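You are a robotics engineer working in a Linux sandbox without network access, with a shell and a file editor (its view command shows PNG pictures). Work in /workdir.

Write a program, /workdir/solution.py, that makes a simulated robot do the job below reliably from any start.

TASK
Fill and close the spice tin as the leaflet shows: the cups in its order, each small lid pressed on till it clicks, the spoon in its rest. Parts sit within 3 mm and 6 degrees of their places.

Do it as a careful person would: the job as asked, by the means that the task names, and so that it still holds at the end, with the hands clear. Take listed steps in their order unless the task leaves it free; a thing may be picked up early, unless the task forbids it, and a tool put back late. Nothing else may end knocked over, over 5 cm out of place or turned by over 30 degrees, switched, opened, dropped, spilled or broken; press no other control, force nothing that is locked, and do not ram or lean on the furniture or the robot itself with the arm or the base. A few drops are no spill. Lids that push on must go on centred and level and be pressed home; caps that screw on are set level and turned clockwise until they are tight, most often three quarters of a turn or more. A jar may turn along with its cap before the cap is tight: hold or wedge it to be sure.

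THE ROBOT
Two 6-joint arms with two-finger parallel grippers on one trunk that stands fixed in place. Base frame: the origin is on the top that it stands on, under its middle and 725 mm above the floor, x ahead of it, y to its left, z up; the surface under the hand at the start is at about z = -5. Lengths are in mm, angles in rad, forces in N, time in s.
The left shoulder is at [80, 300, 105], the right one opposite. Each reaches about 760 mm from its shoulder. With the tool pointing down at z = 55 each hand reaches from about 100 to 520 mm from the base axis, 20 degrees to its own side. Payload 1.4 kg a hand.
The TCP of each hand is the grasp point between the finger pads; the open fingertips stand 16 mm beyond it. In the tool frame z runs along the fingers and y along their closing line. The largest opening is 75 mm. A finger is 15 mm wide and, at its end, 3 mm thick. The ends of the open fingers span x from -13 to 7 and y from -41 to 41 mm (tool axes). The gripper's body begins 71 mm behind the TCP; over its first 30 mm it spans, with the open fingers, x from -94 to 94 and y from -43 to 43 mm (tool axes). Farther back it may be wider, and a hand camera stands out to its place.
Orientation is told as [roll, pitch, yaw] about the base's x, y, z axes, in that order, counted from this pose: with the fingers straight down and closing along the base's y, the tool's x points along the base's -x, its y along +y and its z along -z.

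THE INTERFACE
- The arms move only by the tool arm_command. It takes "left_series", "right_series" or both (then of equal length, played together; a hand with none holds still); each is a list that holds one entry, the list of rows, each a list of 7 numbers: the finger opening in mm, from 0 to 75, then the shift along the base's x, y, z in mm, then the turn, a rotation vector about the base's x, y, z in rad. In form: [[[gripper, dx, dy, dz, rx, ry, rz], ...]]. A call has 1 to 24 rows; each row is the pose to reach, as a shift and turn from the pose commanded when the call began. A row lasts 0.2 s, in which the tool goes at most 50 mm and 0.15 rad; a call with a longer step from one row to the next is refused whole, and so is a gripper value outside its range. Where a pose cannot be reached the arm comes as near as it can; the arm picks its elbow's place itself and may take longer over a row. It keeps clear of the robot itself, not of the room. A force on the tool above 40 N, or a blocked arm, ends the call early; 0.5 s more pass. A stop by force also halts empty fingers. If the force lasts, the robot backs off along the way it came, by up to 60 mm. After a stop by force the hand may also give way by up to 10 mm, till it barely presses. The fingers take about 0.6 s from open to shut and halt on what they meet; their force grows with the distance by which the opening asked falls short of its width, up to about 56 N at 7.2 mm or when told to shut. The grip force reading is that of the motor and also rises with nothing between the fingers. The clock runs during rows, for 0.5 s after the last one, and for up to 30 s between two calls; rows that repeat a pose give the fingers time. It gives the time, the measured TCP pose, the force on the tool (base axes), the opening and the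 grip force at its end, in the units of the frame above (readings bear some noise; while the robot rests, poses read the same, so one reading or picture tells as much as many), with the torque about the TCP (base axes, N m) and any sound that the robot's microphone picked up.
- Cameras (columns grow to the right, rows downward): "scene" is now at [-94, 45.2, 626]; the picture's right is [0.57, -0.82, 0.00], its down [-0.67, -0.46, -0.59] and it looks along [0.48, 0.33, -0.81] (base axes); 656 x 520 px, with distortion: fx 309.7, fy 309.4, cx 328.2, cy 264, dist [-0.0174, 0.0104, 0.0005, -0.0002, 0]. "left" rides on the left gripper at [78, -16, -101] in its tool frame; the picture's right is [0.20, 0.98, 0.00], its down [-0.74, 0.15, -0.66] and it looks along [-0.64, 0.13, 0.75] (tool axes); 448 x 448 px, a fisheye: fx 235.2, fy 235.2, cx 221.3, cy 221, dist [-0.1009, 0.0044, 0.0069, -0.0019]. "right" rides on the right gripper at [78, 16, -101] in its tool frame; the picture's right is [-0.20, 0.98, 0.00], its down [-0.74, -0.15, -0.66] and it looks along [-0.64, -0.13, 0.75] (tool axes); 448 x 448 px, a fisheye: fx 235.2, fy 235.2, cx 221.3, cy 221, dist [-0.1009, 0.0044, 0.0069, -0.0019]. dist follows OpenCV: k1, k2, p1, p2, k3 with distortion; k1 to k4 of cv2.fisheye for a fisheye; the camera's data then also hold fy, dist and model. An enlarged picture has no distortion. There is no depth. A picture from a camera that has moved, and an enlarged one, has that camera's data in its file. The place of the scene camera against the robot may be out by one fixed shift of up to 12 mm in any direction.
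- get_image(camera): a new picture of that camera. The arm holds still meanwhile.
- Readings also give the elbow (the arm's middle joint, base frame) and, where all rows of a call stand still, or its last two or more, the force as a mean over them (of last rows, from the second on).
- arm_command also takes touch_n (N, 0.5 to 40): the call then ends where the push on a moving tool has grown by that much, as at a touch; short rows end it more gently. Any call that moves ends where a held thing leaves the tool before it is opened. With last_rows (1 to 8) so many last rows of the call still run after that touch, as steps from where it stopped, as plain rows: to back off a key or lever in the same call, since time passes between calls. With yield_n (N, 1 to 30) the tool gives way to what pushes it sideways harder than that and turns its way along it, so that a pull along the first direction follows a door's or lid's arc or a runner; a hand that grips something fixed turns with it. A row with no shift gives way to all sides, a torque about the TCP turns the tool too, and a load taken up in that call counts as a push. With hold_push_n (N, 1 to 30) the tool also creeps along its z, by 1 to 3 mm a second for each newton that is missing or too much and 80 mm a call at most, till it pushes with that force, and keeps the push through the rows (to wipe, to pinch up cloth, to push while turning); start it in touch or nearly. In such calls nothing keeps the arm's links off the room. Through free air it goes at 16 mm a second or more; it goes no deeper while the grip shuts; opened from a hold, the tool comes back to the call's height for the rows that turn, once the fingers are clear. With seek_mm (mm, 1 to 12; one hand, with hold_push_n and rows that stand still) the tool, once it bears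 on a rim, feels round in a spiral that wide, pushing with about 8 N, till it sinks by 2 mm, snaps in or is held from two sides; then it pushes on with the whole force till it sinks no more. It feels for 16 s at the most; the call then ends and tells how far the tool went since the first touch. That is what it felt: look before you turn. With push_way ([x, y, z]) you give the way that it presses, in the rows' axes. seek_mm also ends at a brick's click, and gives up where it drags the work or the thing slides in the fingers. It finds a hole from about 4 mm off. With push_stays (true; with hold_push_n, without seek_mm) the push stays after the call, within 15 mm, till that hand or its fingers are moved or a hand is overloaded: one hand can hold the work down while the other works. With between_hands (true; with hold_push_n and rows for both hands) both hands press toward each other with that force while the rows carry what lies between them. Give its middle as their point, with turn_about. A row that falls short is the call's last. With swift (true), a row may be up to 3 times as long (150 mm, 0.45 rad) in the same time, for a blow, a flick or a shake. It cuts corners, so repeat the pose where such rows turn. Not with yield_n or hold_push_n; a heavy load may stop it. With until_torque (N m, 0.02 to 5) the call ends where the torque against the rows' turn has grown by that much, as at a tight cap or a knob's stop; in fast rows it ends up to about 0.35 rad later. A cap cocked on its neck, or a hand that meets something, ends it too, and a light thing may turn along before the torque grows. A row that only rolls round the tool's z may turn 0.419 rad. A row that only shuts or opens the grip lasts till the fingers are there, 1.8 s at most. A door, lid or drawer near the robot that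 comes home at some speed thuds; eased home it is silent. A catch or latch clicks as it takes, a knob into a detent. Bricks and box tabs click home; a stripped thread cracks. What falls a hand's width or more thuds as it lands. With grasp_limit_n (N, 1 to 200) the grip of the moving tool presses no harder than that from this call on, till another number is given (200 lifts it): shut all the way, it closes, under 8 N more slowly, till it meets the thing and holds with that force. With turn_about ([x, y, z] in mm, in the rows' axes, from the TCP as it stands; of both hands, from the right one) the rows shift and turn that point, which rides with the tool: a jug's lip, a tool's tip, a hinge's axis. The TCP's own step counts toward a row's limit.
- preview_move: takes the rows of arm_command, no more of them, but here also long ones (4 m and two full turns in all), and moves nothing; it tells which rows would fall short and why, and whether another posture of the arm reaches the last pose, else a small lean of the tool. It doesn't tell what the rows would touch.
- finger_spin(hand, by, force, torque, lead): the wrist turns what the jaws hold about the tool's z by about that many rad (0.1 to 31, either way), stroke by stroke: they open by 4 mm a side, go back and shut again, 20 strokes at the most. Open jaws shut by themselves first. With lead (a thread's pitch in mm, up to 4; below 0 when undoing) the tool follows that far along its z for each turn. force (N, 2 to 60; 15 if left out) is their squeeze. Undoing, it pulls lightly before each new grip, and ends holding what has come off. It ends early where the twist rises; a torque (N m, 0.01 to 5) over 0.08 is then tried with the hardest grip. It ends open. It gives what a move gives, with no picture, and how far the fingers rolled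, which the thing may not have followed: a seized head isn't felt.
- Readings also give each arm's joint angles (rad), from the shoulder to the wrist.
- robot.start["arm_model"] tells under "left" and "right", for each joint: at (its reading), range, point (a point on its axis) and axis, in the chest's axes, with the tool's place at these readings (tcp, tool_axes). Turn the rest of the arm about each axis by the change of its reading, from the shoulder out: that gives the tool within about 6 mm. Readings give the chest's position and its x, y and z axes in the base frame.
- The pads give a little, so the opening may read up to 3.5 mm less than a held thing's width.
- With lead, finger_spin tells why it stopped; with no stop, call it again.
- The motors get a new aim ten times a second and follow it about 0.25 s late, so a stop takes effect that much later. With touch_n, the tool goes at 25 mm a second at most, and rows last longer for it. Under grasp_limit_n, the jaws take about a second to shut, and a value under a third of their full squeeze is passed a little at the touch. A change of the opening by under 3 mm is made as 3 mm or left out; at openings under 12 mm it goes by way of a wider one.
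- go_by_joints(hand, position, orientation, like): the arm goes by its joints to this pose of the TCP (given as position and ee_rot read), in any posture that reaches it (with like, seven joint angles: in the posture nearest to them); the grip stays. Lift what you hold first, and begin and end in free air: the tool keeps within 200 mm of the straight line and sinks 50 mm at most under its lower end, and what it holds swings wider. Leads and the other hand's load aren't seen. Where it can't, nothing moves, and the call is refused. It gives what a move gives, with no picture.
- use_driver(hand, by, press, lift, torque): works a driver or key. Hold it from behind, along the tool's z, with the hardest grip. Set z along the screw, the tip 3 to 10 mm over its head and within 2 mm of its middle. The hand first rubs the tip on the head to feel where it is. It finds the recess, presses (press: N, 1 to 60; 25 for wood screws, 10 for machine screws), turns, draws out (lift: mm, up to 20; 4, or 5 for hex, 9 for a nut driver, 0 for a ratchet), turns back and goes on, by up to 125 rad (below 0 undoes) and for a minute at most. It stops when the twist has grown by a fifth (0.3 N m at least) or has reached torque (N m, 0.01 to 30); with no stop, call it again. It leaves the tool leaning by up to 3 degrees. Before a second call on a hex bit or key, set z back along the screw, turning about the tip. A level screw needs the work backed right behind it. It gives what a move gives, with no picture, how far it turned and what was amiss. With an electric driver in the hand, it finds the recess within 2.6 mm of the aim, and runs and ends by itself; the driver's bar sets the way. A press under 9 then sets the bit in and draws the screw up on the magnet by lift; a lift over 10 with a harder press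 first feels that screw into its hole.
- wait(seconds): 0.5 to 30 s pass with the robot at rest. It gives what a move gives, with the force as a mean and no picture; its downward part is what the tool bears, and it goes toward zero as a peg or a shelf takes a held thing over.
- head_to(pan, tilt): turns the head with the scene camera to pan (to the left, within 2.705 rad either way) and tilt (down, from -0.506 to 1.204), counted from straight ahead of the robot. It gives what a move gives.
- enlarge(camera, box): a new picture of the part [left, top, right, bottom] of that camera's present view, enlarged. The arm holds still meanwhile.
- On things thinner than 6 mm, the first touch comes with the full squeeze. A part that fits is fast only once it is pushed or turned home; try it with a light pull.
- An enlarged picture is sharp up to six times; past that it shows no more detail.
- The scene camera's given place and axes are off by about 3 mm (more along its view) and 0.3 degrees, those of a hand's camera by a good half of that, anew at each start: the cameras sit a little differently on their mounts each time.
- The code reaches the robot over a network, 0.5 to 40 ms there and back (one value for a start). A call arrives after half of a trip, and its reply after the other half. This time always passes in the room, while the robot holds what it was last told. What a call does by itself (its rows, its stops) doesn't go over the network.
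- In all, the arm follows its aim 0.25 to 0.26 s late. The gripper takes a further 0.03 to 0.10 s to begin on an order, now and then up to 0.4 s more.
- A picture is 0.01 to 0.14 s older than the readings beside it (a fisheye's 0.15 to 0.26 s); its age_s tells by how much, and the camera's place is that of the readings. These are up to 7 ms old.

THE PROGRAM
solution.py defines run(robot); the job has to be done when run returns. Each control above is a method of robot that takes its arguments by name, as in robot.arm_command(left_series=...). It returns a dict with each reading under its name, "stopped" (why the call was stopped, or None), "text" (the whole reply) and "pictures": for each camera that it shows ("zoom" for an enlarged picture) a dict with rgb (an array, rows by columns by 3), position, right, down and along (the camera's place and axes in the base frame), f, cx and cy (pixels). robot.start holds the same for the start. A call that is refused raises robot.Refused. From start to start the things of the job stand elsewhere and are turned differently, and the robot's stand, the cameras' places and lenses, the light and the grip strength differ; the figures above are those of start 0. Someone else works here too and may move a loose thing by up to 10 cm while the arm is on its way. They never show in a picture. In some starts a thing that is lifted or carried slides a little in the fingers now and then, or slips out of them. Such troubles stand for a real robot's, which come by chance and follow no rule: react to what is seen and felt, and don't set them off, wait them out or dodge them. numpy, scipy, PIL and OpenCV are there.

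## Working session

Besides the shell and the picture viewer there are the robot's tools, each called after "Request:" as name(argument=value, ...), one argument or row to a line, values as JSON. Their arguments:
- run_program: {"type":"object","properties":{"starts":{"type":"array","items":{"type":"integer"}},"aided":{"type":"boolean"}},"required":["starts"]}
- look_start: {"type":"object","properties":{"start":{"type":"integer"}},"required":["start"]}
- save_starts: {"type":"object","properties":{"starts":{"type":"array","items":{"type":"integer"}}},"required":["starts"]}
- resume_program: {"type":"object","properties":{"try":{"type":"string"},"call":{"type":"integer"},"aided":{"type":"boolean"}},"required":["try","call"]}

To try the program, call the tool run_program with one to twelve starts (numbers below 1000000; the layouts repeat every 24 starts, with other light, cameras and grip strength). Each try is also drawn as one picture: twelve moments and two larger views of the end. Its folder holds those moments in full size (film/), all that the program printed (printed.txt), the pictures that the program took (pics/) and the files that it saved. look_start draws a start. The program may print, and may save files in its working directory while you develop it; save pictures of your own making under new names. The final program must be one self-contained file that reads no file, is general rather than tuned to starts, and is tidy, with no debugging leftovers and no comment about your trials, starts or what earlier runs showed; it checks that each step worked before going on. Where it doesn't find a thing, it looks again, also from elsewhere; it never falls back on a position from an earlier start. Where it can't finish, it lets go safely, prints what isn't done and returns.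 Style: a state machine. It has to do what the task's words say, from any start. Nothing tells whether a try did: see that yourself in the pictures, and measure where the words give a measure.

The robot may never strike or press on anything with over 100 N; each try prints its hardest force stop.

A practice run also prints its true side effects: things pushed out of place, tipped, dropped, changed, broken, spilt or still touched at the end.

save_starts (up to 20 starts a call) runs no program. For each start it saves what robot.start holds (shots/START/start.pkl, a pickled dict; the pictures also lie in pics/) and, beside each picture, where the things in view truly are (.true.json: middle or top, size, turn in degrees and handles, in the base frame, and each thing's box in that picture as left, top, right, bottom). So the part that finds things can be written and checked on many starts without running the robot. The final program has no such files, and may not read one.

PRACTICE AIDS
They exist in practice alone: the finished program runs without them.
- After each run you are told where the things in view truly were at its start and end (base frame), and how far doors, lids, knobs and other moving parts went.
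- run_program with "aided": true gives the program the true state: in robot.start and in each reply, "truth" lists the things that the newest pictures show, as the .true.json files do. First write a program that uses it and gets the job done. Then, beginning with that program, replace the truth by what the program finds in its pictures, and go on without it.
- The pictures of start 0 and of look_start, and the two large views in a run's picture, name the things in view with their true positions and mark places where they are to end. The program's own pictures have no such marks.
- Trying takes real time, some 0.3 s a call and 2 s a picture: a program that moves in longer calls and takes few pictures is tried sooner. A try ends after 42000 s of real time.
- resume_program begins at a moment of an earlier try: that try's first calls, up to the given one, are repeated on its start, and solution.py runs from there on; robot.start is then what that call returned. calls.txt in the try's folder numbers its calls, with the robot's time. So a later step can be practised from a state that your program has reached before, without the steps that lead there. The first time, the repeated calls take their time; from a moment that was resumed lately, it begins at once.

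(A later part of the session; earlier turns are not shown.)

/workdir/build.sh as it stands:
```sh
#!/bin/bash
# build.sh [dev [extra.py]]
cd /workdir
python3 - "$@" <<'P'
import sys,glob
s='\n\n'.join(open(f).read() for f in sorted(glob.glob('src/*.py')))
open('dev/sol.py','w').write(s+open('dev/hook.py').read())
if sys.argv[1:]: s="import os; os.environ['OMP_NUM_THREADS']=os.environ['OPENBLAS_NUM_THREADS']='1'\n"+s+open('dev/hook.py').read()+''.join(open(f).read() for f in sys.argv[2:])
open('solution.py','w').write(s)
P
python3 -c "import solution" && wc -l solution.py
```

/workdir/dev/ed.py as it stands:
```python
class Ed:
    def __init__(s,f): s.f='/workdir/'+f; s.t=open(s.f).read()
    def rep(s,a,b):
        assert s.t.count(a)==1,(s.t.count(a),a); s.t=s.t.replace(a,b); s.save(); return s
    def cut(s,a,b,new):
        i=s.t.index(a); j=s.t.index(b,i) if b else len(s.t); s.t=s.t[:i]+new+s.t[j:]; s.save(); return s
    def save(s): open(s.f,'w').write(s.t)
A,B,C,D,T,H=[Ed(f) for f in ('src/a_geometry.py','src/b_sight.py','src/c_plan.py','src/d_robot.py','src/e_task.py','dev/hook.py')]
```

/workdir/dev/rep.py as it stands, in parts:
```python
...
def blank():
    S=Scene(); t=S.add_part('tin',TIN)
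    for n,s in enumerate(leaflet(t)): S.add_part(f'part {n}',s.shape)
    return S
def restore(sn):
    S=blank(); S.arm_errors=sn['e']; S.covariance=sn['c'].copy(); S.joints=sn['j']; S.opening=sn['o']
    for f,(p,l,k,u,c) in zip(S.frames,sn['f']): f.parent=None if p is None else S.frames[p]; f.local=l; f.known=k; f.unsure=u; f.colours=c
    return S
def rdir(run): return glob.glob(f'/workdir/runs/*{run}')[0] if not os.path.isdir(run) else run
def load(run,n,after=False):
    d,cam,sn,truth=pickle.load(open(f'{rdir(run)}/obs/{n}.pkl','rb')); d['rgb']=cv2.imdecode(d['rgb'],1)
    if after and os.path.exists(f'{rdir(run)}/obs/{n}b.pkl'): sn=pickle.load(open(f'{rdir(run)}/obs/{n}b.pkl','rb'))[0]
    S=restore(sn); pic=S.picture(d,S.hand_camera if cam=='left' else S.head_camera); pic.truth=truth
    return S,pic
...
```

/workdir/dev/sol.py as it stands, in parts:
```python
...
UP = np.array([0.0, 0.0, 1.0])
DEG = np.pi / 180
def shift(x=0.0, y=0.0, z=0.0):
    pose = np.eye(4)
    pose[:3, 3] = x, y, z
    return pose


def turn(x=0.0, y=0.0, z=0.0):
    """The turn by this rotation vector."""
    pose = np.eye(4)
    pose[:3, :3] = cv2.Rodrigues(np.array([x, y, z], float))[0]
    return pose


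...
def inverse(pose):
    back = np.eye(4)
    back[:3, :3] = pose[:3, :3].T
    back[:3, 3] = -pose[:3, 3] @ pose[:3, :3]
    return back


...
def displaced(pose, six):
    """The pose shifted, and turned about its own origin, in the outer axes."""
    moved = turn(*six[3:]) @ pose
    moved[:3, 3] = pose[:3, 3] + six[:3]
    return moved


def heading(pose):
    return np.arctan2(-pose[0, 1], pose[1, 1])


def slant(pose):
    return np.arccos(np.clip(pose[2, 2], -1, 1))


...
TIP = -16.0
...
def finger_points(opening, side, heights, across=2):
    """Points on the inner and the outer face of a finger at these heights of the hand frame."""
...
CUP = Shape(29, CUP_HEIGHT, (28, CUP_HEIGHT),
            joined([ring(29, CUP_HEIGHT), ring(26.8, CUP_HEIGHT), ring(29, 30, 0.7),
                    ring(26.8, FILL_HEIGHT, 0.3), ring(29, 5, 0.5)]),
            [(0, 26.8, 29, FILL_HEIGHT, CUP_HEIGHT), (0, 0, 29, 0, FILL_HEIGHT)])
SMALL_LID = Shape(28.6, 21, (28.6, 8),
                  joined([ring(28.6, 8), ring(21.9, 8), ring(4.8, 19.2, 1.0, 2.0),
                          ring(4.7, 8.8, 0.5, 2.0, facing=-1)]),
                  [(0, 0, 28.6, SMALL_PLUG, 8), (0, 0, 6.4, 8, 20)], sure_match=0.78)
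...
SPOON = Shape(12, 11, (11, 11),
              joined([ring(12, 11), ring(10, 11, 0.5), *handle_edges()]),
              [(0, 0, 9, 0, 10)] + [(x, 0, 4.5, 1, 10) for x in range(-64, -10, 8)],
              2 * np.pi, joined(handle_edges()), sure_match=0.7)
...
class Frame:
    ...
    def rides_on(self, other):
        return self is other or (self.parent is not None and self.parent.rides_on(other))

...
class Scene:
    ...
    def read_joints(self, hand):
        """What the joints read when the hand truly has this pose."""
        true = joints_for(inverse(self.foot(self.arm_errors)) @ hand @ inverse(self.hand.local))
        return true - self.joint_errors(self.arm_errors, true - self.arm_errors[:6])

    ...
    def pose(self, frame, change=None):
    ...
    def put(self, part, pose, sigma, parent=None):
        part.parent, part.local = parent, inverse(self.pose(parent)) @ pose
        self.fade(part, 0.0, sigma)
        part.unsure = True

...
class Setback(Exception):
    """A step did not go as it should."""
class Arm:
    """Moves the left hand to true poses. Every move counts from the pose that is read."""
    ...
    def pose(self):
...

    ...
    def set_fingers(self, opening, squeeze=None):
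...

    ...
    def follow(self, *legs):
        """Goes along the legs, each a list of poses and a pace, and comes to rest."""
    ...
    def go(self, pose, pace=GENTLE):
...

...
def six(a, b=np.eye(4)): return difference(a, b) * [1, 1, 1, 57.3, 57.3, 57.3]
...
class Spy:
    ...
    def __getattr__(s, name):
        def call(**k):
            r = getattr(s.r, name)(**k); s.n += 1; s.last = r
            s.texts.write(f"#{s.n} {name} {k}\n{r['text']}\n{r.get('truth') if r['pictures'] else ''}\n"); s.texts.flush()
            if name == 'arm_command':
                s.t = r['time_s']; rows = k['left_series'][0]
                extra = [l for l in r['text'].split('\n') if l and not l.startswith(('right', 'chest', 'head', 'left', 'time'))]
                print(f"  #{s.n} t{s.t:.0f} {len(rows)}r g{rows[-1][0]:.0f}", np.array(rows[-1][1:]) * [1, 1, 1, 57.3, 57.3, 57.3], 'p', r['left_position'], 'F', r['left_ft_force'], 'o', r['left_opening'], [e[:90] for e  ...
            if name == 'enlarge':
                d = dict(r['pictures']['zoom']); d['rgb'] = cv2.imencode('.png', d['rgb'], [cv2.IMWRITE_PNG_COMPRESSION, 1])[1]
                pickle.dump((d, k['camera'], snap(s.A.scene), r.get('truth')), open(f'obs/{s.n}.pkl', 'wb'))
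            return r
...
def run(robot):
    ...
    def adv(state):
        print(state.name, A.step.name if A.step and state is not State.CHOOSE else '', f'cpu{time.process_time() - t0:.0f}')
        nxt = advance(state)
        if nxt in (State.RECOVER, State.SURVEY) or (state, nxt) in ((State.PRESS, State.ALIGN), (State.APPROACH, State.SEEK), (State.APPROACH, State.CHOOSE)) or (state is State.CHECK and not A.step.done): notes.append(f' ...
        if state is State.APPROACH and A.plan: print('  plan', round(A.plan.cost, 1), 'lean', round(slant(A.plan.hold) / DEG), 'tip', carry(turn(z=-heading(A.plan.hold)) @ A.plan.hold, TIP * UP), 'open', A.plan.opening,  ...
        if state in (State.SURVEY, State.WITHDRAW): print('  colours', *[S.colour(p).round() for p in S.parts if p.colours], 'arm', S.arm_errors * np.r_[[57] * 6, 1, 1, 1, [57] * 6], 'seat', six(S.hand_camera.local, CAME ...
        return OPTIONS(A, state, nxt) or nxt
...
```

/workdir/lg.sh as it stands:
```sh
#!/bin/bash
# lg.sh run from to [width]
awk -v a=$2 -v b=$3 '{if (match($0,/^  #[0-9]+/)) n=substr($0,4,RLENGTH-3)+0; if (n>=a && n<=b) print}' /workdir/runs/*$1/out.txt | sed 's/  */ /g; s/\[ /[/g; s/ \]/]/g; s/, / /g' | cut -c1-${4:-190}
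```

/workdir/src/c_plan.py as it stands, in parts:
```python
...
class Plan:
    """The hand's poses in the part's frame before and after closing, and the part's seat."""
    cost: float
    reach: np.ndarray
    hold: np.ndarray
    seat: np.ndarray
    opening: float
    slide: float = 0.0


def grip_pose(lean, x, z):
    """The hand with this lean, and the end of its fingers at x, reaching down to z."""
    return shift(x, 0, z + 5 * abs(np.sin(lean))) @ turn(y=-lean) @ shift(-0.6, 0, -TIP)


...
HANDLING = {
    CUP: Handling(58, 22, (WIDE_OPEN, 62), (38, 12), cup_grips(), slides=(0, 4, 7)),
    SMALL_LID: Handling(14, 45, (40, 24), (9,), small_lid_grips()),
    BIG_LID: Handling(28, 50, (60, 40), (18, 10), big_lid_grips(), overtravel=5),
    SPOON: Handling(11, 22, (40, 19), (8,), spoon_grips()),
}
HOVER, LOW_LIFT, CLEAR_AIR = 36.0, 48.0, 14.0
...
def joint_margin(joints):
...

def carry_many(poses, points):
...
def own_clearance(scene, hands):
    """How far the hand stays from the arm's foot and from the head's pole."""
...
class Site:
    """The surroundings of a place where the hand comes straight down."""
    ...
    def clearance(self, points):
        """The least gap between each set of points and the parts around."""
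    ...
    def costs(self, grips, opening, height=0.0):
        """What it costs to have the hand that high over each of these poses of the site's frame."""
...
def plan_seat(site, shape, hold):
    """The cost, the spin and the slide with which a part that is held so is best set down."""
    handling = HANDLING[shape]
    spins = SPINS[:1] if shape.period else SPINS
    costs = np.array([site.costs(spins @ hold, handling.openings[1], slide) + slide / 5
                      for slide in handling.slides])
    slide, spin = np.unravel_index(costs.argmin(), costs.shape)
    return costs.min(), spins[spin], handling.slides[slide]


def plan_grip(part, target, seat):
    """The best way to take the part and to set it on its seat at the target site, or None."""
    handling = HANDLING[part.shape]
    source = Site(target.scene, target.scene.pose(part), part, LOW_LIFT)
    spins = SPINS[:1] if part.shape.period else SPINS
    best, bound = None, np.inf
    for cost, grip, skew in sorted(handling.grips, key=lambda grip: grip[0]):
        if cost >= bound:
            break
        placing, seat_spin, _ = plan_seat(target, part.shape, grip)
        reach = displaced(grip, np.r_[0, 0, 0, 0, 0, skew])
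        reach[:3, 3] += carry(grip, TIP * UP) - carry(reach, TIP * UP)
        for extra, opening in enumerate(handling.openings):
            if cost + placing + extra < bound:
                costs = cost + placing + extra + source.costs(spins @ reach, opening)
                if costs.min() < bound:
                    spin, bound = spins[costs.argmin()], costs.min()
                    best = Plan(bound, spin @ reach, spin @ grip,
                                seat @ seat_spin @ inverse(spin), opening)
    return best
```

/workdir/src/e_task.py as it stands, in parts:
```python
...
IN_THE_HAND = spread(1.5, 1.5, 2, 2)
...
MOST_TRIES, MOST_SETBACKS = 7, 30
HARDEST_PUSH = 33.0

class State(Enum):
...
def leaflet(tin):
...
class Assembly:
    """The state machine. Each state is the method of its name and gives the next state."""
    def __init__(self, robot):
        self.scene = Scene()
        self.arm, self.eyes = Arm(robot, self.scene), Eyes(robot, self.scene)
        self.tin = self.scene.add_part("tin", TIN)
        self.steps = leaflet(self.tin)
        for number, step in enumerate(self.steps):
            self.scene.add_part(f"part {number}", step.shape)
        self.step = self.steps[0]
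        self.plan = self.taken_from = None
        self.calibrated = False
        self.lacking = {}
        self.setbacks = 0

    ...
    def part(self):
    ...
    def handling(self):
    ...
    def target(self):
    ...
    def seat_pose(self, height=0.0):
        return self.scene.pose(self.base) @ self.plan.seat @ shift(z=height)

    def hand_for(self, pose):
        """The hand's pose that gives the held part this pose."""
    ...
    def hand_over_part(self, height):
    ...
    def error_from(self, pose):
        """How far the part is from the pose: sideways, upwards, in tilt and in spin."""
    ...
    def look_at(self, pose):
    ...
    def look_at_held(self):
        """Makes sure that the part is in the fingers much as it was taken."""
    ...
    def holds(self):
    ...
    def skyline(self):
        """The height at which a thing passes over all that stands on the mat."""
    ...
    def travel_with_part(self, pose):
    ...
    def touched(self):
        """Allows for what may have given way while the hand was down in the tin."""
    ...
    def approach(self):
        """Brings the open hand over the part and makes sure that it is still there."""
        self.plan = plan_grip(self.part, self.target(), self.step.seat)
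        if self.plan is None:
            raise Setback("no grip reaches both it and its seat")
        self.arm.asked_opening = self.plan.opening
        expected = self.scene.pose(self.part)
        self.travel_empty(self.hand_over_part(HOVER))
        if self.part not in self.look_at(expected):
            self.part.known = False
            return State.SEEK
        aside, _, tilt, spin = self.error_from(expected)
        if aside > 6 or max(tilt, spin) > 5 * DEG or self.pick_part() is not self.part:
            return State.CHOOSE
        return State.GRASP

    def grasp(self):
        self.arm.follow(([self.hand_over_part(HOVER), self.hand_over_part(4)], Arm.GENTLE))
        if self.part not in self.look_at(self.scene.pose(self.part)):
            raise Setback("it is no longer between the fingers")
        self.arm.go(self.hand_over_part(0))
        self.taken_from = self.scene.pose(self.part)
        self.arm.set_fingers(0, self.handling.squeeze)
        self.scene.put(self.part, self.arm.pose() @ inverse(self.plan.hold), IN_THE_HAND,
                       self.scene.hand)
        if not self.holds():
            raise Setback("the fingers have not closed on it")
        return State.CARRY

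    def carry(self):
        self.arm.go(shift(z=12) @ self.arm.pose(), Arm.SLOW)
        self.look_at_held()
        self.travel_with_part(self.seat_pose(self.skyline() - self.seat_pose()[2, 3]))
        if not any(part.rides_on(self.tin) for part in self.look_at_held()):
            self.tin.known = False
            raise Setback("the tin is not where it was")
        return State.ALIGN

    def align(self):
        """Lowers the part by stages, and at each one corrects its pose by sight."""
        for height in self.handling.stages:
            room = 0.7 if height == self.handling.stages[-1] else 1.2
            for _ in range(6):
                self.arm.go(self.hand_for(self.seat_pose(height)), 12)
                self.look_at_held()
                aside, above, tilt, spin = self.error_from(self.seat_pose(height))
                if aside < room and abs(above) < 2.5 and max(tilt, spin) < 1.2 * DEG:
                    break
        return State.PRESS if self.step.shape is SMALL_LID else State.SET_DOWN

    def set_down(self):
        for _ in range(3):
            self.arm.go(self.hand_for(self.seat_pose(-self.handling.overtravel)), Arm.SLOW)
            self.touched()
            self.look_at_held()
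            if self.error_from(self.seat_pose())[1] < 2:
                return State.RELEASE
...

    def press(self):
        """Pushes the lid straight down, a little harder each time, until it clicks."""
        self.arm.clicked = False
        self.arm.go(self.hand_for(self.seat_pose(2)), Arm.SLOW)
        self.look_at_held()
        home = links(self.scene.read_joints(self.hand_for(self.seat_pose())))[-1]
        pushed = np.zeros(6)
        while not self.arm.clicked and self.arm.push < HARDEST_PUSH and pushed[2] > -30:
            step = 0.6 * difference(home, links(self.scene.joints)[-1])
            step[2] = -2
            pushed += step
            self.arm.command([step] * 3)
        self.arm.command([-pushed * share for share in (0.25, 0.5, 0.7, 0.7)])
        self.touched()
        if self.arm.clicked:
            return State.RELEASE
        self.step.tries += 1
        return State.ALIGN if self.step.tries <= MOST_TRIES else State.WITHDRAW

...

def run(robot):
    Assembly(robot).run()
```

```bash
cd /workdir/dev; python3 - <<'P'
from ed import *
C.cut('''    """The hand's poses in the part's frame before and after closing, and the part's seat."""''',"\n\ndef grip_pose",'''    """The hand's poses in the part's frame before and after closing, and its opening before."""
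    reach: np.ndarray
    hold: np.ndarray
    opening: float
''')
C.rep("def plan_grip(part, target, seat):","def plan_grip(part, target):").rep("to set it on its seat at the target site","to set it down at the target site")
C.rep("placing, seat_spin, _ = plan_seat(target, part.shape, grip)","placing = plan_seat(target, part.shape, grip)[0]")
C.rep("""Plan(bound, spin @ reach, spin @ grip,
                                seat @ seat_spin @ inverse(spin), opening)""","Plan(spin @ reach, spin @ grip, opening)")
T.rep("plan_grip(self.part, self.target(), self.step.seat)","plan_grip(self.part, self.target())")
T.rep("@ self.plan.seat @","@ self.step.seat @ self.spin @")
T.rep("        self.calibrated = False\n","        self.spin, self.slide = np.eye(4), 0.0\n        self.calibrated = False\n")
T.rep("HARDEST_PUSH = 33.0","FIRM_TOUCH, HARDEST_PUSH = 10.0, 33.0")
T.cut("    def grasp(self):","    def press(self):",'''    def grasp(self):
        """Sets the fingers beside the part by sight, closes them and lifts it a little."""
        self.arm.follow(([self.hand_over_part(HOVER), self.hand_over_part(4)], Arm.GENTLE))
        for _ in range(4):
            if self.part not in self.look_at(self.scene.pose(self.part)):
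                raise Setback("it is no longer between the fingers")
            aside, above, _, _ = self.error_from(self.arm.pose() @ inverse(self.plan.reach))
            if aside < 0.7 and -1.5 < above < 0.7:
                break
            self.arm.go(self.hand_over_part(0.5))
        self.taken_from = self.scene.pose(self.part)
        self.arm.set_fingers(0, self.handling.squeeze)
        self.scene.put(self.part, self.arm.pose() @ inverse(self.plan.hold), IN_THE_HAND,
                       self.scene.hand)
        if not self.holds():
            raise Setback("the fingers have not closed on it")
        self.arm.go(shift(z=12) @ self.arm.pose(), Arm.SLOW)
        self.look_at_held()
        return State.CARRY

    def carry(self):
        """Brings the part over its seat and then lower, keeping it away from the tin's wall."""
        for height in (self.skyline() - self.seat_pose()[2, 3], self.handling.stages[0] + 6):
            cost, self.spin, self.slide = plan_seat(self.target(), self.step.shape,
                                                    inverse(self.part.local))
            if cost == np.inf:
                raise Setback("as it lies in the fingers, it can't be brought to its seat")
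            goal = self.seat_pose(height)
            goal[:2, 3] += 0.09 * (self.tin.local - goal)[:2, 3]
            self.travel_with_part(goal)
            if not any(part.rides_on(self.tin) for part in self.look_at_held()):
                self.tin.known = False
                raise Setback("the tin is not where it was")
        return State.ALIGN

    def align(self):
        """Lowers the part by stages, and at each one corrects its pose by sight."""
        for height in self.handling.stages:
            for _ in range(6):
                self.arm.go(self.hand_for(self.seat_pose(height)), 12)
                self.look_at_held()
                aside, above, tilt, spin = self.error_from(self.seat_pose(height))
                if above > 2 and self.arm.push > FIRM_TOUCH:
                    raise Setback("something is in its way")
                if aside < 0.6 + height / 80 and abs(above) < 2.5 and max(tilt, spin) < 1.2 * DEG:
                    break
        return State.PRESS if self.step.shape is SMALL_LID else State.SET_DOWN

    def set_down(self):
        """Lowers the part till it stands or, where the fingers have no room, nearly so far."""
        for _ in range(4):
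            height = self.slide or -self.handling.overtravel
            self.arm.go(self.hand_for(self.seat_pose(height)), Arm.SLOW)
            self.touched()
            self.look_at_held()
            aside, above, _, _ = self.error_from(self.seat_pose(self.slide))
            if self.arm.push > FIRM_TOUCH or (above < 2 and (aside < 0.8 or not self.slide)):
                break
        if aside > 3 or above > 6:
            raise Setback("it does not come down on its seat")
        return State.RELEASE

''')
H.cut("        if state is State.APPROACH and A.plan:","        if state in (State.SURVEY",'''        if state is State.APPROACH and A.plan: print('  plan lean', round(slant(A.plan.hold) / DEG), 'tip', carry(turn(z=-heading(A.plan.hold)) @ A.plan.hold, TIP * UP), 'open', A.plan.opening, 'yaw', round(heading(A.arm.pose()) / DEG), 'skew', round((heading(A.plan.reach) - heading(A.plan.hold)) / DEG))
        if state is State.CARRY: print('  aim', *describe(A, inverse(A.part.local)))
''')
H.rep("def run(robot):",'''def describe(A, hold):
    site = A.target(); cost, spin, slide = plan_seat(site, A.step.shape, hold); h = (shift(z=slide) @ site.pose @ spin @ hold)[None]
    gap = site.clearance(carry_many(h, np.vstack([finger_points(A.handling.width, s, np.arange(-16, 34, 1.5), 5) for s in (-1, 1)])))[0]
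    return [f'cost {cost:.1f} yaw {heading(h[0]) / DEG:.0f} slide {slide} gap {gap:.1f} own {own_clearance(A.scene, h)[0]:.0f} margin {joint_margin(A.scene.read_joints(shift(z=site.rise - slide) @ h))[0]:.2f}']
def run(robot):''')
H.rep("'left', 'time'))]","'left', 'time', 'stops so'))]")
P
cd ..; ./build.sh dev; cd dev; grep -n "^KIT\|^NM" -A2 geo.py | cut -c1-400
cat > t21.py <<'P'
from rep import *
def make(x,y,yaw,err=None):
    A=Assembly.__new__(Assembly); S=A.scene=blank(); A.tin=S.parts[0]; A.steps=leaflet(A.tin); A.spin=np.eye(4)
    if err is not None: S.arm_errors=err
    S.joints=np.array([0,.4,1.3,1.3,1.57,0]); M=shift(x,y)@turn(z=yaw*DEG); K=geo.KIT
    names=['tin','salt','mustard','chilli','turmeric','rock','cumin','fennel']+sorted([k for k in K if k[0]=='l'],key=lambda k:np.hypot(*K[k]))+['big','spoon']
    for p,k in zip(S.parts,names):
        k=[q for q in K if k.startswith(q) or q.startswith(k)][0]
        p.local=M@shift(*K[k]); p.known=True
        if p.shape is SPOON: p.local=p.local@shift(29)
    return A
def plans(x,y,yaw,only=None,err=None):
    A=make(x,y,yaw,err)
    for i,(st,p) in enumerate(zip(A.steps,A.scene.parts[1:])):
        A.step=st; st.part=p
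        if only is None or i in only:
            t=time.time(); pl=plan_grip(p,A.target())
            print(x,y,yaw,i,*(['NONE'] if pl is None else ['lean',round(slant(pl.hold)/DEG),carry(turn(z=-heading(pl.hold))@pl.hold,TIP*UP)[::2].round(),'skew %.0f'%((heading(pl.reach)-heading(pl.hold))/DEG) if i==15 else '',*describe(A,pl.hold),'src %.2f'%joint_margin(A.scene.read_joints(shift(z=48)@p.local@pl.reach))]),'%.0fs'%(time.time()-t))
        p.parent,p.local=st.on.part,st.seat
if __name__=='__main__':
    for L in ((268,364,-1),(286,302,-12),(375,360,-8)): plans(*L,only=range(1,7))
P
python3 t21.py
```

```text
1577 solution.py
31:KIT={'tin':(0,0),'black':(-93,153),'yellow':(-93,237),'white':(-93,321),'red':(-93,405),'brown':(-7,153),'pink':(-7,237),'green':(-7,321),'big':(107,-300),
32- 'l0':(-97,-150),'l1':(-27,-150),'l2':(-97,-234),'l3':(-27,-234),'l4':(-97,-318),'l5':(-27,-318),'l6':(-97,-402)}
33:NM={'round spice tin':'tin','salt cup':'white','turmeric cup':'yellow','chilli cup':'red','mustard cup':'black','fennel cup':'green','cumin cup':'brown','rock salt cup':'pink','big tin lid':'big'}
34-def kit(truth):
35-    A=np.array([KIT[NM[t['name']]] for t in truth if t['name'] in NM],float); B=np.array([t['centre'][:2] for t in truth if t['name'] in NM])Traceback (most recent call last):
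  File "/workdir/dev/t21.py", line 21, in <module>
    for L in ((268,364,-1),(286,302,-12),(375,360,-8)): plans(*L,only=range(1,7))
                                                        ~~~~~^^^^^^^^^^^^^^^^^^^^
  File "/workdir/dev/t21.py", line 13, in plans
    A=make(x,y,yaw,err)
  File "/workdir/dev/t21.py", line 8, in make
    k=[q for q in K if k.startswith(q) or q.startswith(k)][0]
      ~~~~~~~~~~~~~~~~~~~~~~~~~~~~~~~~~~~~~~~~~~~~~~~~~~~~^^^
IndexError: list index out of range
```

```bash
cd /workdir/dev; sed -i "s/'salt','mustard','chilli','turmeric','rock','cumin','fennel'/'white','black','red','yellow','pink','brown','green'/; s/K=geo.KIT/K=dict(geo.KIT,spoon=(12,405))/; /k=\[q for q/d" t21.py; python3 t21.py
```

```text
268 364 -1 1 lean 28 [-3. 16.]  cost 0.3 yaw 89 slide 0 gap 8.2 own 94 margin 0.44 src 0.69 2s
268 364 -1 2 lean 32 [ 2. 24.]  cost 1.9 yaw 14 slide 4 gap 3.9 own 40 margin 0.80 src 0.85 6s
268 364 -1 3 lean 32 [ 2. 24.]  cost 2.1 yaw -46 slide 4 gap 3.9 own 95 margin 0.51 src 0.89 5s
268 364 -1 4 lean 0 [ 0. 24.]  cost 2.4 yaw 69 slide 7 gap 4.5 own 83 margin 0.23 src 0.22 6s
268 364 -1 5 lean 4 [-6. 24.]  cost 16.3 yaw 39 slide 7 gap 1.0 own 1 margin 0.23 src 0.41 6s
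268 364 -1 6 lean 0 [-6. 24.]  cost 4.7 yaw -31 slide 7 gap 3.0 own 49 margin 0.21 src 0.15 6s
286 302 -12 1 lean 28 [-3. 16.]  cost 0.4 yaw 78 slide 0 gap 8.2 own 101 margin 0.40 src 0.67 2s
286 302 -12 2 lean 32 [ 2. 24.]  cost 1.9 yaw 3 slide 4 gap 3.9 own 47 margin 0.81 src 0.90 5s
286 302 -12 3 lean 32 [ 2. 24.]  cost 2.0 yaw -57 slide 4 gap 3.9 own 94 margin 0.56 src 0.85 5s
286 302 -12 4 lean 0 [ 0. 24.]  cost 2.5 yaw 58 slide 7 gap 4.5 own 96 margin 0.24 src 0.23 6s
286 302 -12 5 lean 0 [-6. 24.]  cost 5.9 yaw 18 slide 7 gap 3.0 own 6 margin 0.21 src 0.34 5s
286 302 -12 6 lean 4 [-7. 24.]  cost 3.8 yaw -42 slide 7 gap 4.1 own 39 margin 0.24 src 0.16 6s
375 360 -8 1 lean 28 [-3. 16.]  cost 0.3 yaw 82 slide 0 gap 8.2 own 197 margin 0.46 src 0.92 2s
375 360 -8 2 lean 32 [ 2. 24.]  cost 1.9 yaw 7 slide 4 gap 3.9 own 143 margin 0.86 src 0.38 5s
375 360 -8 3 lean 32 [ 2. 24.]  cost 2.1 yaw -53 slide 4 gap 3.9 own 193 margin 0.52 src 0.98 5s
375 360 -8 4 lean 0 [ 0. 24.]  cost 2.4 yaw 62 slide 7 gap 4.5 own 184 margin 0.22 src 0.14 5s
375 360 -8 5 lean 0 [ 0. 24.]  cost 2.3 yaw 2 slide 7 gap 4.5 own 74 margin 0.24 src 0.15 5s
375 360 -8 6 lean 20 [-3. 26.]  cost 5.9 yaw -38 slide 7 gap 1.6 own 127 margin 0.40 src 0.12 6s
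```

```bash
cd /workdir/dev; cat > t22.py <<'P'
from t21 import *
HANDLING[CUP].slides=(0,4,7,11,15)
for L in ((268,364,-1),(258,364,-1),(255,330,0),(250,380,0),(250,290,-13),(390,385,0),(390,385,-14)): plans(*L,only=(5,6))
P
python3 t22.py
```

```text
268 364 -1 5 lean 0 [ 1. 24.]  cost 3.7 yaw 44 slide 15 gap 5.0 own 15 margin 0.21 src 0.33 8s
268 364 -1 6 lean 0 [-6. 22.]  cost 3.7 yaw -31 slide 15 gap 5.4 own 49 margin 0.22 src 0.14 9s
258 364 -1 5 lean 0 [ 1. 24.]  cost 3.8 yaw 49 slide 15 gap 5.0 own 15 margin 0.19 src 0.33 8s
258 364 -1 6 lean 0 [-6. 22.]  cost 3.7 yaw -31 slide 15 gap 5.4 own 46 margin 0.21 src 0.15 9s
255 330 0 5 lean 0 [ 1. 24.]  cost 3.8 yaw 40 slide 15 gap 5.0 own 18 margin 0.18 src 0.36 9s
255 330 0 6 lean 4 [ 1. 24.]  cost 3.8 yaw -35 slide 15 gap 5.3 own 20 margin 0.20 src 0.23 9s
250 380 0 5 lean 0 [ 1. 24.]  cost 3.8 yaw 55 slide 15 gap 5.0 own 12 margin 0.19 src 0.33 8s
250 380 0 6 lean 0 [-6. 22.]  cost 3.7 yaw -30 slide 15 gap 5.4 own 50 margin 0.21 src 0.15 9s
250 290 -13 5 lean 0 [ 1. 24.]  cost 3.8 yaw 32 slide 15 gap 5.0 own 17 margin 0.17 src 0.36 8s
250 290 -13 6 lean 4 [ 1. 24.]  cost 3.8 yaw -48 slide 15 gap 5.3 own 20 margin 0.19 src 0.23 9s
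390 385 0 5 lean 0 [ 2. 19.]  cost 3.1 yaw 5 slide 11 gap 4.4 own 97 margin 0.24 src 0.15 8s
390 385 0 6 lean 24 [ 2. 26.]  cost 5.1 yaw -30 slide 15 gap 6.2 own 128 margin 0.47 src 0.28 9s
390 385 -14 5 lean 0 [ 2. 19.]  cost 3.1 yaw -9 slide 11 gap 4.4 own 95 margin 0.25 src 0.15 8s
390 385 -14 6 lean 36 [ 2. 27.]  cost 4.7 yaw 111 slide 15 gap 4.5 own 188 margin 0.13 src 0.43 10s
```

```bash
cd /workdir/dev; python3 - <<'P'
from ed import *
C.rep("slides=(0, 4, 7))","slides=(0, 4, 7, 10, 13))")
C.rep("""    costs = np.array([site.costs(spins @ hold, handling.openings[1], slide) + slide / 5
""","""    costs = np.array([site.costs(spins @ hold, handling.openings[1], slide) + (slide / 6) ** 2
""")
T.rep("""        for height in self.handling.stages:
""","""        for height in np.maximum(self.handling.stages, self.slide + 3):
""")
P
cd ..; ./build.sh dev
```

```text
1577 solution.py
```

Request:
run_program(
  starts=[24,9],
  aided=true,
)

```text
start 24: the program ran to its end; ended at 591 s after 495 calls; force stops 0; side effects: none; picture: runs/018_start24/film.png
truly, at the start (base frame, mm): round spice tin middle [268.0, 364.0, 33.0], turned -91.0 degrees; salt cup middle [182.0, 687.0, 18.0], turned -91.0 degrees; turmeric cup middle [180.0, 603.0, 18.0], turned -91.0 degrees; chilli cup middle [184.0, 771.0, 18.0], turned -91.0 degrees; mustard cup middle [178.0, 519.0, 18.0], turned -91.0 degrees; fennel cup middle [268.0, 685.0, 18.0], turned -91.0 degrees; cumin cup middle [264.0, 517.0, 18.0], turned -91.0 degrees; rock salt cup middle [266.0, 601.0, 18.0], turned -91.0 degrees; big tin lid middle [368.0, 62.0, 17.0], turned -91.0 degrees; spice spoon middle [287.0, 769.0, 6.0], turned -1.0 degrees; small cup lid middle [167.0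, 216.0, 11.0], turned -91.0 degrees; small cup lid middle [237.0, 215.0, 11.0], turned -91.0 degrees; small cup lid middle [165.0, 132.0, 11.0], turned -91.0 degrees; small cup lid middle [235.0, 131.0, 11.0], turned -91.0 degrees; small cup lid middle [164.0, 48.0, 11.0], turned -91.0 degrees; small cup lid middle [234.0, 47.0, 11.0], turned -91.0 degrees
truly, at the end (base frame, mm): round spice tin middle [268.0, 364.0, 33.0], turned -91.0 degrees; mustard cup middle [269.0, 424.0, 22.0], turned -35.0 degrees; fennel cup middle [217.0, 395.0, 22.0], turned 108.0 degrees; cumin cup middle [215.0, 335.0, 22.0], turned -97.0 degrees; rock salt cup middle [266.0, 306.0, 22.0], turned -87.0 degrees; big tin lid middle [268.0, 365.0, 75.0], turned -91.0 degrees; spice spoon middle [216.0, 366.0, 74.0], turned -92.0 degrees; small cup lid middle [268.0, 364.0, 44.0], turned -58.0 degrees; small cup lid middle [320.0, 395.0, 44.0], turned -18.0 degrees; orange t-shirt middle [330.0, -236.0, 24.0], its own corners (two of the hem, then the upper outer ends) [[251.0, -240.0, -7.0], [323.0, -232.0, -7.0], [379.0, -335.0, -7.0], [276.0, -159.0, -7.0]], the middle of its top edge [414.0, -259.0, -3.0], 21% lying open; green work board middle [303.0, 363.0, -4.0], turned -91.0 degrees; napkin middle [106.0, 950.0, -8.0], its own corners [[-26.0, 1087.0, -8.0], [-32.0, 827.0, -8.0], [231.0, 818.0, -8.0], [236.0, 1078.0, -7.0]], 100% lying open
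undone [] [] cpu 92

start 9: the program ran to its end; ended at 741 s after 628 calls; force stops 0; side effects: none; picture: runs/018_start9/film.png
truly, at the start (base frame, mm): round spice tin middle [375.0, 360.0, 38.0], turned -98.0 degrees; salt cup middle [329.0, 691.0, 23.0], turned -98.0 degrees; turmeric cup middle [317.0, 608.0, 23.0], turned -98.0 degrees; chilli cup middle [341.0, 774.0, 23.0], turned -98.0 degrees; mustard cup middle [305.0, 525.0, 23.0], turned -98.0 degrees; fennel cup middle [414.0, 679.0, 23.0], turned -98.0 degrees; cumin cup middle [390.0, 513.0, 23.0], turned -98.0 degrees; rock salt cup middle [402.0, 596.0, 23.0], turned -98.0 degrees; big tin lid middle [438.0, 48.0, 22.0], turned -98.0 degrees; spice spoon middle [443.0, 760.0, 11.0], turned -8.0 degrees; small cup lid middle [257.0, 226.0, 16.0], turned -98.0 degrees; small cup lid middle [327.0, 216.0, 16.0], turned -98.0 degrees; small cup lid middle [245.0, 143.0, 16.0], turned -98.0 degrees; small cup lid middle [315.0, 132.0, 16.0], turned -98.0 degrees; small cup lid middle [233.0, 59.0, 16.0], turned -98.0 degrees; small cup lid middle [303.0, 49.0, 16.0], turned -98.0 degrees
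truly, at the end (base frame, mm): round spice tin middle [375.0, 360.0, 38.0], turned -98.0 degrees; salt cup middle [377.0, 360.0, 27.0], turned -131.0 degrees; turmeric cup middle [422.0, 321.0, 27.0], turned 154.0 degrees; mustard cup middle [384.0, 420.0, 27.0], turned -61.0 degrees; fennel cup middle [329.0, 397.0, 27.0], turned 176.0 degrees; cumin cup middle [320.0, 338.0, 27.0], turned 169.0 degrees; rock salt cup middle [366.0, 301.0, 27.0], turned 34.0 degrees; big tin lid middle [374.0, 361.0, 80.0], turned -98.0 degrees; spice spoon middle [443.0, 760.0, 11.0], turned -8.0 degrees; small cup lid middle [384.0, 420.0, 49.0], turned -96.0 degrees; small cup lid middle [377.0, 360.0, 49.0], turned -72.0 degrees; small cup lid middle [422.0, 321.0, 49.0], turned -12.0 degrees; small cup lid middle [432.0, 383.0, 49.0], turned -46.0 degrees; small cup lid middle [320.0, 338.0, 49.0], turned -48.0 degrees; small cup lid middle [366.0, 301.0, 49.0], turned -52.0 degrees; orange t-shirt middle [357.0, -241.0, 28.0], its own corners (two of the hem, then the upper outer ends) [[278.0, -235.0, -2.0], [350.0, -236.0, -2.0], [392.0, -345.0, -2.0], [313.0, -157.0, -2.0]], the middle of its top edge [437.0, -274.0, 2.0], 21% lying open
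undone ['spoon'] ['CHECK>REC@125', 'CHECK>CHO@250', 'APPROACH>REC@536', 'SEEK>SUR@540', 'APPROACH>REC@549', 'SEEK>SUR@553', 'APPROACH>REC@562', 'SEEK>SUR@566', 'APPROACH>REC@575', 'SEEK>SUR@579', 'APPROACH>REC@588', 'SEEK>SUR@592', 'APPROACH>REC@601', 'SEEK>SUR@605', 'APPROACH>REC@614', 'SEEK>SUR@618'] cpu 164
```

```bash
cd /workdir; grep -h "^[A-Z_]*, " runs/018_start9/out.txt | sort | uniq -c; ./lg.sh 018_start9 116 134; echo; ./lg.sh 018_start9 238 256
```

```text
      7 APPROACH, spoon: no grip reaches both it and its seat
      1 CHECK, chilli cup: a move ended early: out of reach
      1 CHECK, fennel cup: it is not on its seat
 #116 t145 3r g0 [-1. 0.3 -0.5 0. -0. 0.1] p [425.7 380.9 57.3] F [0.4 0.5 -1.9] o 57.5 
 #117 L T:80 c1:83 c4:85 c5:87 seat[0. -0.5 11.5 0. 0.2 -0.1] hand[-2.8 0. -0.9 -0.2 0.7 0.1]
SET_DOWN chilli cup cpu29
 #118 t146 4r g0 [-0.1 0.5 -4.5 -0. -0.2 0.1] p [424.9 380.4 53.6] F [-0.2 0.2 0.1] o 57.5 
 #119 L T:82 c1:81 c4:87 c5:86 seat[-0.7 -1.4 8. -0.1 -0. -0.2] hand[-2.9 0. -0.9 -0.2 0.7 0.1]
 #120 t148 3r g0 [0.7 1.3 -1. 0.1 0. 0.2] p [425.3 382.0 52.3] F [-0.1 -0.5 -0.7] o 57.5 
 #121 L T:84 c1:77 c4:85 c5:89 seat[-0.1 -0.5 6.5 0. 0. 0.1] hand[-2.9 0. -0.9 -0.2 0.7 0.1]
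RELEASE chilli cup cpu29
 #122 t149 2r g62 [0. 0. 0. 0. 0. 0.] p [425.2 382.2 52.4] F [-0.1 -0.4 0.6] o 61.5 
 #123 t151 9r g62 [0.1 -0.3 48. -0. 0. -0.] p [426.2 381.7 100.8] F [0.7 -0.4 -1.7] o 61.5 
CHECK chilli cup cpu29
 #124 L T:90 c1:90 c4:89 c5:76 c0:60 seat[-1.6 -1.1 3.9 0.2 -1.4 0.1]
 #125 t153 9r g62 [53.5 11.9 35.8 -5.1 27.3 5.7] p [476.2 394.7 131.9] F [-5.2 -1.8 -2.6] o 61.5 
CHECK chilli cup: a move ended early: out of reach
RECOVER chilli cup cpu30
 #126 t154 2r g66 [0. 0. 0. 0. 0. 0.] p [476.1 395.0 132.3] F [0.3 0.0 -0.9] o 65.5 
 #127 t156 4r g66 [-0. -0. 0. 0. -0. 0.] p [476.1 395.0 132.3] F [0.8 -0.6 -0.9] o 65.5 
CHECK chilli cup cpu30
 #128 L T:88 c0:89 c1:94 c4:88 c5:91 seat[0.6 -0.7 2.4 0.1 -1.5 0.1]
CHOOSE cpu30
APPROACH turmeric cup cpu30
 #129 t167 14r g75 [-161.9 208.8 -51.3 16.4 -24.2 36.3] p [314.3 604.3 79.9] F [-0.9 0.4 0.5] o 74.5 
 #130 L c0:95 c2:82 c3:94 c6:82 hand[-20.7 0.3 -27.3 -0.4 -0.5 0.1]
 plan lean 36 tip [2.5 -0. 24.6] open 75.0 yaw 50 skew 0
GRASP turmeric cup cpu37
 #131 t168 5r g75 [-1.4 0.2 -30.3 0.1 -0.6 -0.1] p [312.7 603.4 49.8] F [0.7 0.8 0.6] o 74.5 
 #132 L c2:89 c3:94 c6:86 hand[-2. 0.4 -3.9 -0.4 -0.1 0.2]
 #133 t170 3r g75 [0. 0.8 -3.8 -0.2 -0.3 -0.1] p [313.0 604.1 46.4] F [1.7 1.3 1.2] o 74.5 
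 #134 L c2:96 c3:97 c6:85 hand[-0.1 0.7 -0.7 0.3 -0. 0.]

 #238 t311 3r g0 [0.6 -1.1 -0.8 0. -0.1 -0.1] p [323.7 401.5 65.3] F [0.6 0.3 -0.7] o 56.9 
 #239 L T:87 c2:68 c4:79 c5:83 c6:84 l3:76 c3:90 seat[-0.4 1.4 15.2 -0.1 -0.1 0.1] hand[1. -0.1 0.2 -0.2 -0.7 0.1]
 #240 t313 3r g0 [0.5 -1.4 0.8 0. 0.1 -0.1] p [324.4 399.9 66.0] F [0.8 0.7 -0.8] o 56.9 
 #241 L T:87 c1:84 c4:75 c5:82 c6:85 l3:78 c3:91 c2:57 seat[0.2 -0.2 15.7 -0.1 -0.2 0.1] hand[1.1 -0.1 0.1 -0.2 -0.8 0.1]
SET_DOWN fennel cup cpu70
 #242 t314 3r g0 [-0.1 0.1 -2.7 0.1 0.2 -0.1] p [324.6 400.1 64.6] F [-0.5 -1.3 -1.6] o 56.9 
 #243 L T:91 c1:89 c2:74 c4:82 c5:85 c6:86 l3:81 c3:87 seat[0.4 0.4 14.3 0.3 0.2 0.1] hand[1.1 -0.1 -0. -0.1 -0.7 0.1]
RELEASE fennel cup cpu70
 #244 t316 2r g62 [0. 0. 0. 0. 0. 0.] p [325.0 400.5 64.4] F [-2.4 -1.6 -0.3] o 61.9 
 #245 t318 9r g62 [0.3 -0.5 48. -0. 0. -0.] p [324.7 398.7 112.0] F [0.6 0.1 -1.0] o 61.9 
CHECK fennel cup cpu70
 #246 L T:76 c0:86 c1:82 c2:71 c5:68 c6:80 l0:85 l1:84 l3:79 B:87 c3:71 c4:57 seat[-3.3 5.1 6.4 2.5 1.2 0.1]
 #247 t321 13r g62 [51.7 15.2 24. 3. 18.8 57.4] p [376.6 414.8 136.2] F [-0.9 0.6 0.8] o 61.9 
 #248 L T:92 c0:94 c1:89 c2:87 c3:81 c4:82 c5:87 c6:82 S:88 seat[0.1 3. 2.4 4.9 0.8 -1.9]
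 #249 t325 13r g62 [-239.7 170.7 5.6 3.5 -2. 54.5] p [137.7 584.6 139.5] F [-0.4 -1.8 -0.6] o 61.9 
 #250 S T:78 c0:93 c1:96 c2:90 c3:75 c4:89 c5:91 c6:92 l1:98 l3:96 seat[0.4 2.5 1.7 4.1 0.1 -1.9]
CHECK fennel cup: it is not on its seat
CHOOSE cpu71
APPROACH fennel cup cpu71
 #251 t341 21r g62 [183.9 -183.4 -51.2 2.6 -0.5 -110.] p [320.3 402.9 91.4] F [0.8 0.3 -0.2] o 61.9 
 #252 L T:85 c0:87 c1:87 c5:74 c6:72 l3:70 c4:65 c3:93 hand[-4.3 -3. -40.1 -2.8 -1.5 0.4]
 plan lean 12 tip [-5.6 -0. 24.9] open 62 yaw -35 skew 0
GRASP fennel cup cpu82
 #253 t343 6r g62 [1.7 -1.6 -36.1 -3.1 0.4 -0.2] p [323.2 401.4 55.8] F [-0.2 -1.0 0.6] o 61.9 
 #254 L c0:84 c2:79 c3:79 c5:80 c6:82 T:61 c4:56 c1:59 hand[-3.1 0. -4.5 -0. -0.9 0.1]
 #255 t345 3r g62 [-1.7 1.3 -4.5 -0.6 -0.7 0.1] p [321.2 402.7 50.4] F [0.0 0.9 1.3] o 61.9 
 #256 L c0:71 c2:68 c3:65 c4:67 c5:74 c6:79 T:57 c1:57 hand[0.5 0.1 0.5 0. -0.2 0.1]
```

```bash
cd /workdir/dev; ls ../runs/018_start9/obs | grep '^53[0-9]b'; cat > t23.py <<'P'
from rep import *
S=restore(pickle.load(open(f'{rdir("018_start9")}/obs/536b.pkl','rb'))[0]); sp=S.parts[-1]; B=S.parts[-2]
print(six(S.pose(sp)),S.arm_errors*np.r_[[57]*6,1,1,1,[57]*6])
st=leaflet(S.parts[0])[-1]; tg=Site(S,S.pose(B)@st.seat,sp,36)
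R=[]
for lean,skew,x,way in product(range(5,71,5),range(-70,71,10),(-32,-52,-62),(0,np.pi)):
    grip=shift(x)@turn(z=way)@grip_pose(lean*DEG,0,2); reach=displaced(grip,np.r_[0,0,0,0,0,skew*DEG]); reach[:3,3]+=carry(grip,TIP*UP)-carry(reach,TIP*UP)
    h=S.pose(sp)@reach; m=min(joint_margin(S.read_joints(h)),joint_margin(S.read_joints(shift(z=48)@h)))
    if m>-.05 and abs(skew)<=40 and lean<=55: print(lean,skew,x,way,'m %.2f'%m,S.read_joints(h),'tgt %.1f'%plan_seat(tg,SPOON,grip)[0], joint_margin(S.read_joints(tg.pose@grip)).round(2))
P
python3 t23.py
```

```text
530b.pkl
532b.pkl
533b.pkl
536b.pkl
539b.pkl
[475.8 759.    0.    0.    0.   -8. ] [ 0.1  1.2  0.2 -0.5  0.9 -0.2  2.8  1.9 -7.5 -0.  -1.6 -0.1  0.3 -0.   0. ]
35 30 -62 0 m 0.00 [-1.   1.   0.9  0.8  1.2 -0.5] tgt inf -0.29
35 40 -52 0 m 0.10 [-1.   0.9  0.9  0.7  1.4 -0.3] tgt inf -0.26
35 40 -62 0 m 0.16 [-1.   0.9  1.   0.7  1.3 -0.3] tgt inf -0.29
40 20 -52 0 m 0.03 [-1.   1.   0.9  0.8  1.1 -0.7] tgt inf -0.33
40 20 -62 0 m 0.09 [-1.   0.9  0.9  0.8  1.1 -0.7] tgt inf -0.35
40 30 -32 0 m 0.15 [-1.   0.9  1.   0.6  1.2 -0.5] tgt inf -0.28
40 30 -52 0 m 0.25 [-1.   0.9  1.   0.6  1.2 -0.5] tgt inf -0.33
40 30 -62 0 m 0.30 [-1.   0.9  1.1  0.6  1.2 -0.5] tgt inf -0.35
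40 40 -32 0 m 0.28 [-0.9  0.9  1.1  0.5  1.3 -0.3] tgt inf -0.28
40 40 -52 0 m 0.38 [-1.   0.8  1.1  0.5  1.3 -0.3] tgt inf -0.33
40 40 -62 0 m 0.42 [-1.   0.8  1.2  0.5  1.3 -0.3] tgt inf -0.35
45 10 -62 0 m -0.00 [-1.1  1.   0.8  0.8  0.9 -0.9] tgt inf -0.42
45 20 -32 0 m 0.20 [-1.   0.9  1.   0.6  1.1 -0.6] tgt inf -0.36
45 20 -52 0 m 0.29 [-1.   0.9  1.   0.6  1.  -0.7] tgt inf -0.4
45 20 -62 0 m 0.32 [-1.1  0.9  1.1  0.6  1.  -0.7] tgt inf -0.42
45 30 -32 0 m 0.39 [-1.   0.9  1.1  0.5  1.2 -0.4] tgt inf -0.36
45 30 -52 0 m 0.46 [-1.   0.8  1.2  0.4  1.1 -0.5] tgt inf -0.4
45 30 -62 0 m 0.50 [-1.   0.8  1.2  0.4  1.1 -0.5] tgt inf -0.42
45 40 -32 0 m 0.51 [-0.9  0.8  1.2  0.4  1.3 -0.3] tgt inf -0.36
45 40 -52 0 m 0.58 [-1.   0.8  1.3  0.3  1.3 -0.3] tgt inf -0.4
45 40 -62 0 m 0.61 [-1.   0.7  1.3  0.3  1.3 -0.3] tgt inf -0.42
50 10 -32 0 m 0.12 [-1.   1.   0.9  0.7  0.9 -0.8] tgt inf -0.43
50 10 -52 0 m 0.19 [-1.1  0.9  1.   0.7  0.9 -0.8] tgt inf -0.47
50 10 -62 0 m 0.22 [-1.1  0.9  1.   0.7  0.8 -0.9] tgt inf -0.49
50 20 -32 0 m 0.41 [-1.   0.9  1.1  0.4  1.  -0.6] tgt inf -0.43
50 20 -52 0 m 0.47 [-1.1  0.8  1.2  0.4  1.  -0.6] tgt inf -0.47
50 20 -62 0 m 0.49 [-1.1  0.8  1.2  0.4  1.  -0.7] tgt inf -0.49
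50 30 -32 0 m 0.57 [-1.   0.8  1.3  0.3  1.1 -0.4] tgt inf -0.43
50 30 -52 0 m 0.63 [-1.   0.8  1.3  0.3  1.1 -0.5] tgt inf -0.47
50 30 -62 0 m 0.66 [-1.   0.7  1.4  0.3  1.1 -0.5] tgt inf -0.49
50 40 -32 0 m 0.68 [-1.   0.7  1.4  0.2  1.3 -0.3] tgt inf -0.43
50 40 -52 0 m 0.74 [-1.   0.7  1.4  0.2  1.2 -0.3] tgt inf -0.47
50 40 -62 0 m 0.76 [-1.   0.7  1.5  0.2  1.2 -0.3] tgt inf -0.49
55 10 -32 0 m 0.31 [-1.1  0.9  1.1  0.5  0.8 -0.8] tgt inf -0.51
55 10 -52 0 m 0.36 [-1.1  0.9  1.1  0.5  0.8 -0.8] tgt inf -0.54
55 10 -62 0 m 0.38 [-1.1  0.9  1.1  0.5  0.8 -0.8] tgt inf -0.56
55 20 -32 0 m 0.57 [-1.   0.8  1.3  0.3  0.9 -0.6] tgt inf -0.51
55 20 -52 0 m 0.61 [-1.1  0.8  1.3  0.3  0.9 -0.6] tgt inf -0.54
55 20 -62 0 m 0.63 [-1.1  0.8  1.3  0.3  0.9 -0.6] tgt inf -0.56
55 30 -32 0 m 0.72 [-1.   0.8  1.4  0.1  1.1 -0.4] tgt inf -0.51
55 30 -52 0 m 0.77 [-1.   0.7  1.5  0.1  1.  -0.4] tgt inf -0.54
55 30 -62 0 m 0.79 [-1.1  0.7  1.5  0.1  1.  -0.4] tgt inf -0.56
55 40 -32 0 m 0.82 [-1.   0.7  1.5 -0.   1.2 -0.3] tgt inf -0.51
55 40 -52 0 m 0.88 [-1.   0.7  1.6 -0.   1.2 -0.3] tgt inf -0.54
55 40 -62 0 m 0.90 [-1.   0.7  1.6 -0.   1.2 -0.3] tgt inf -0.56
```

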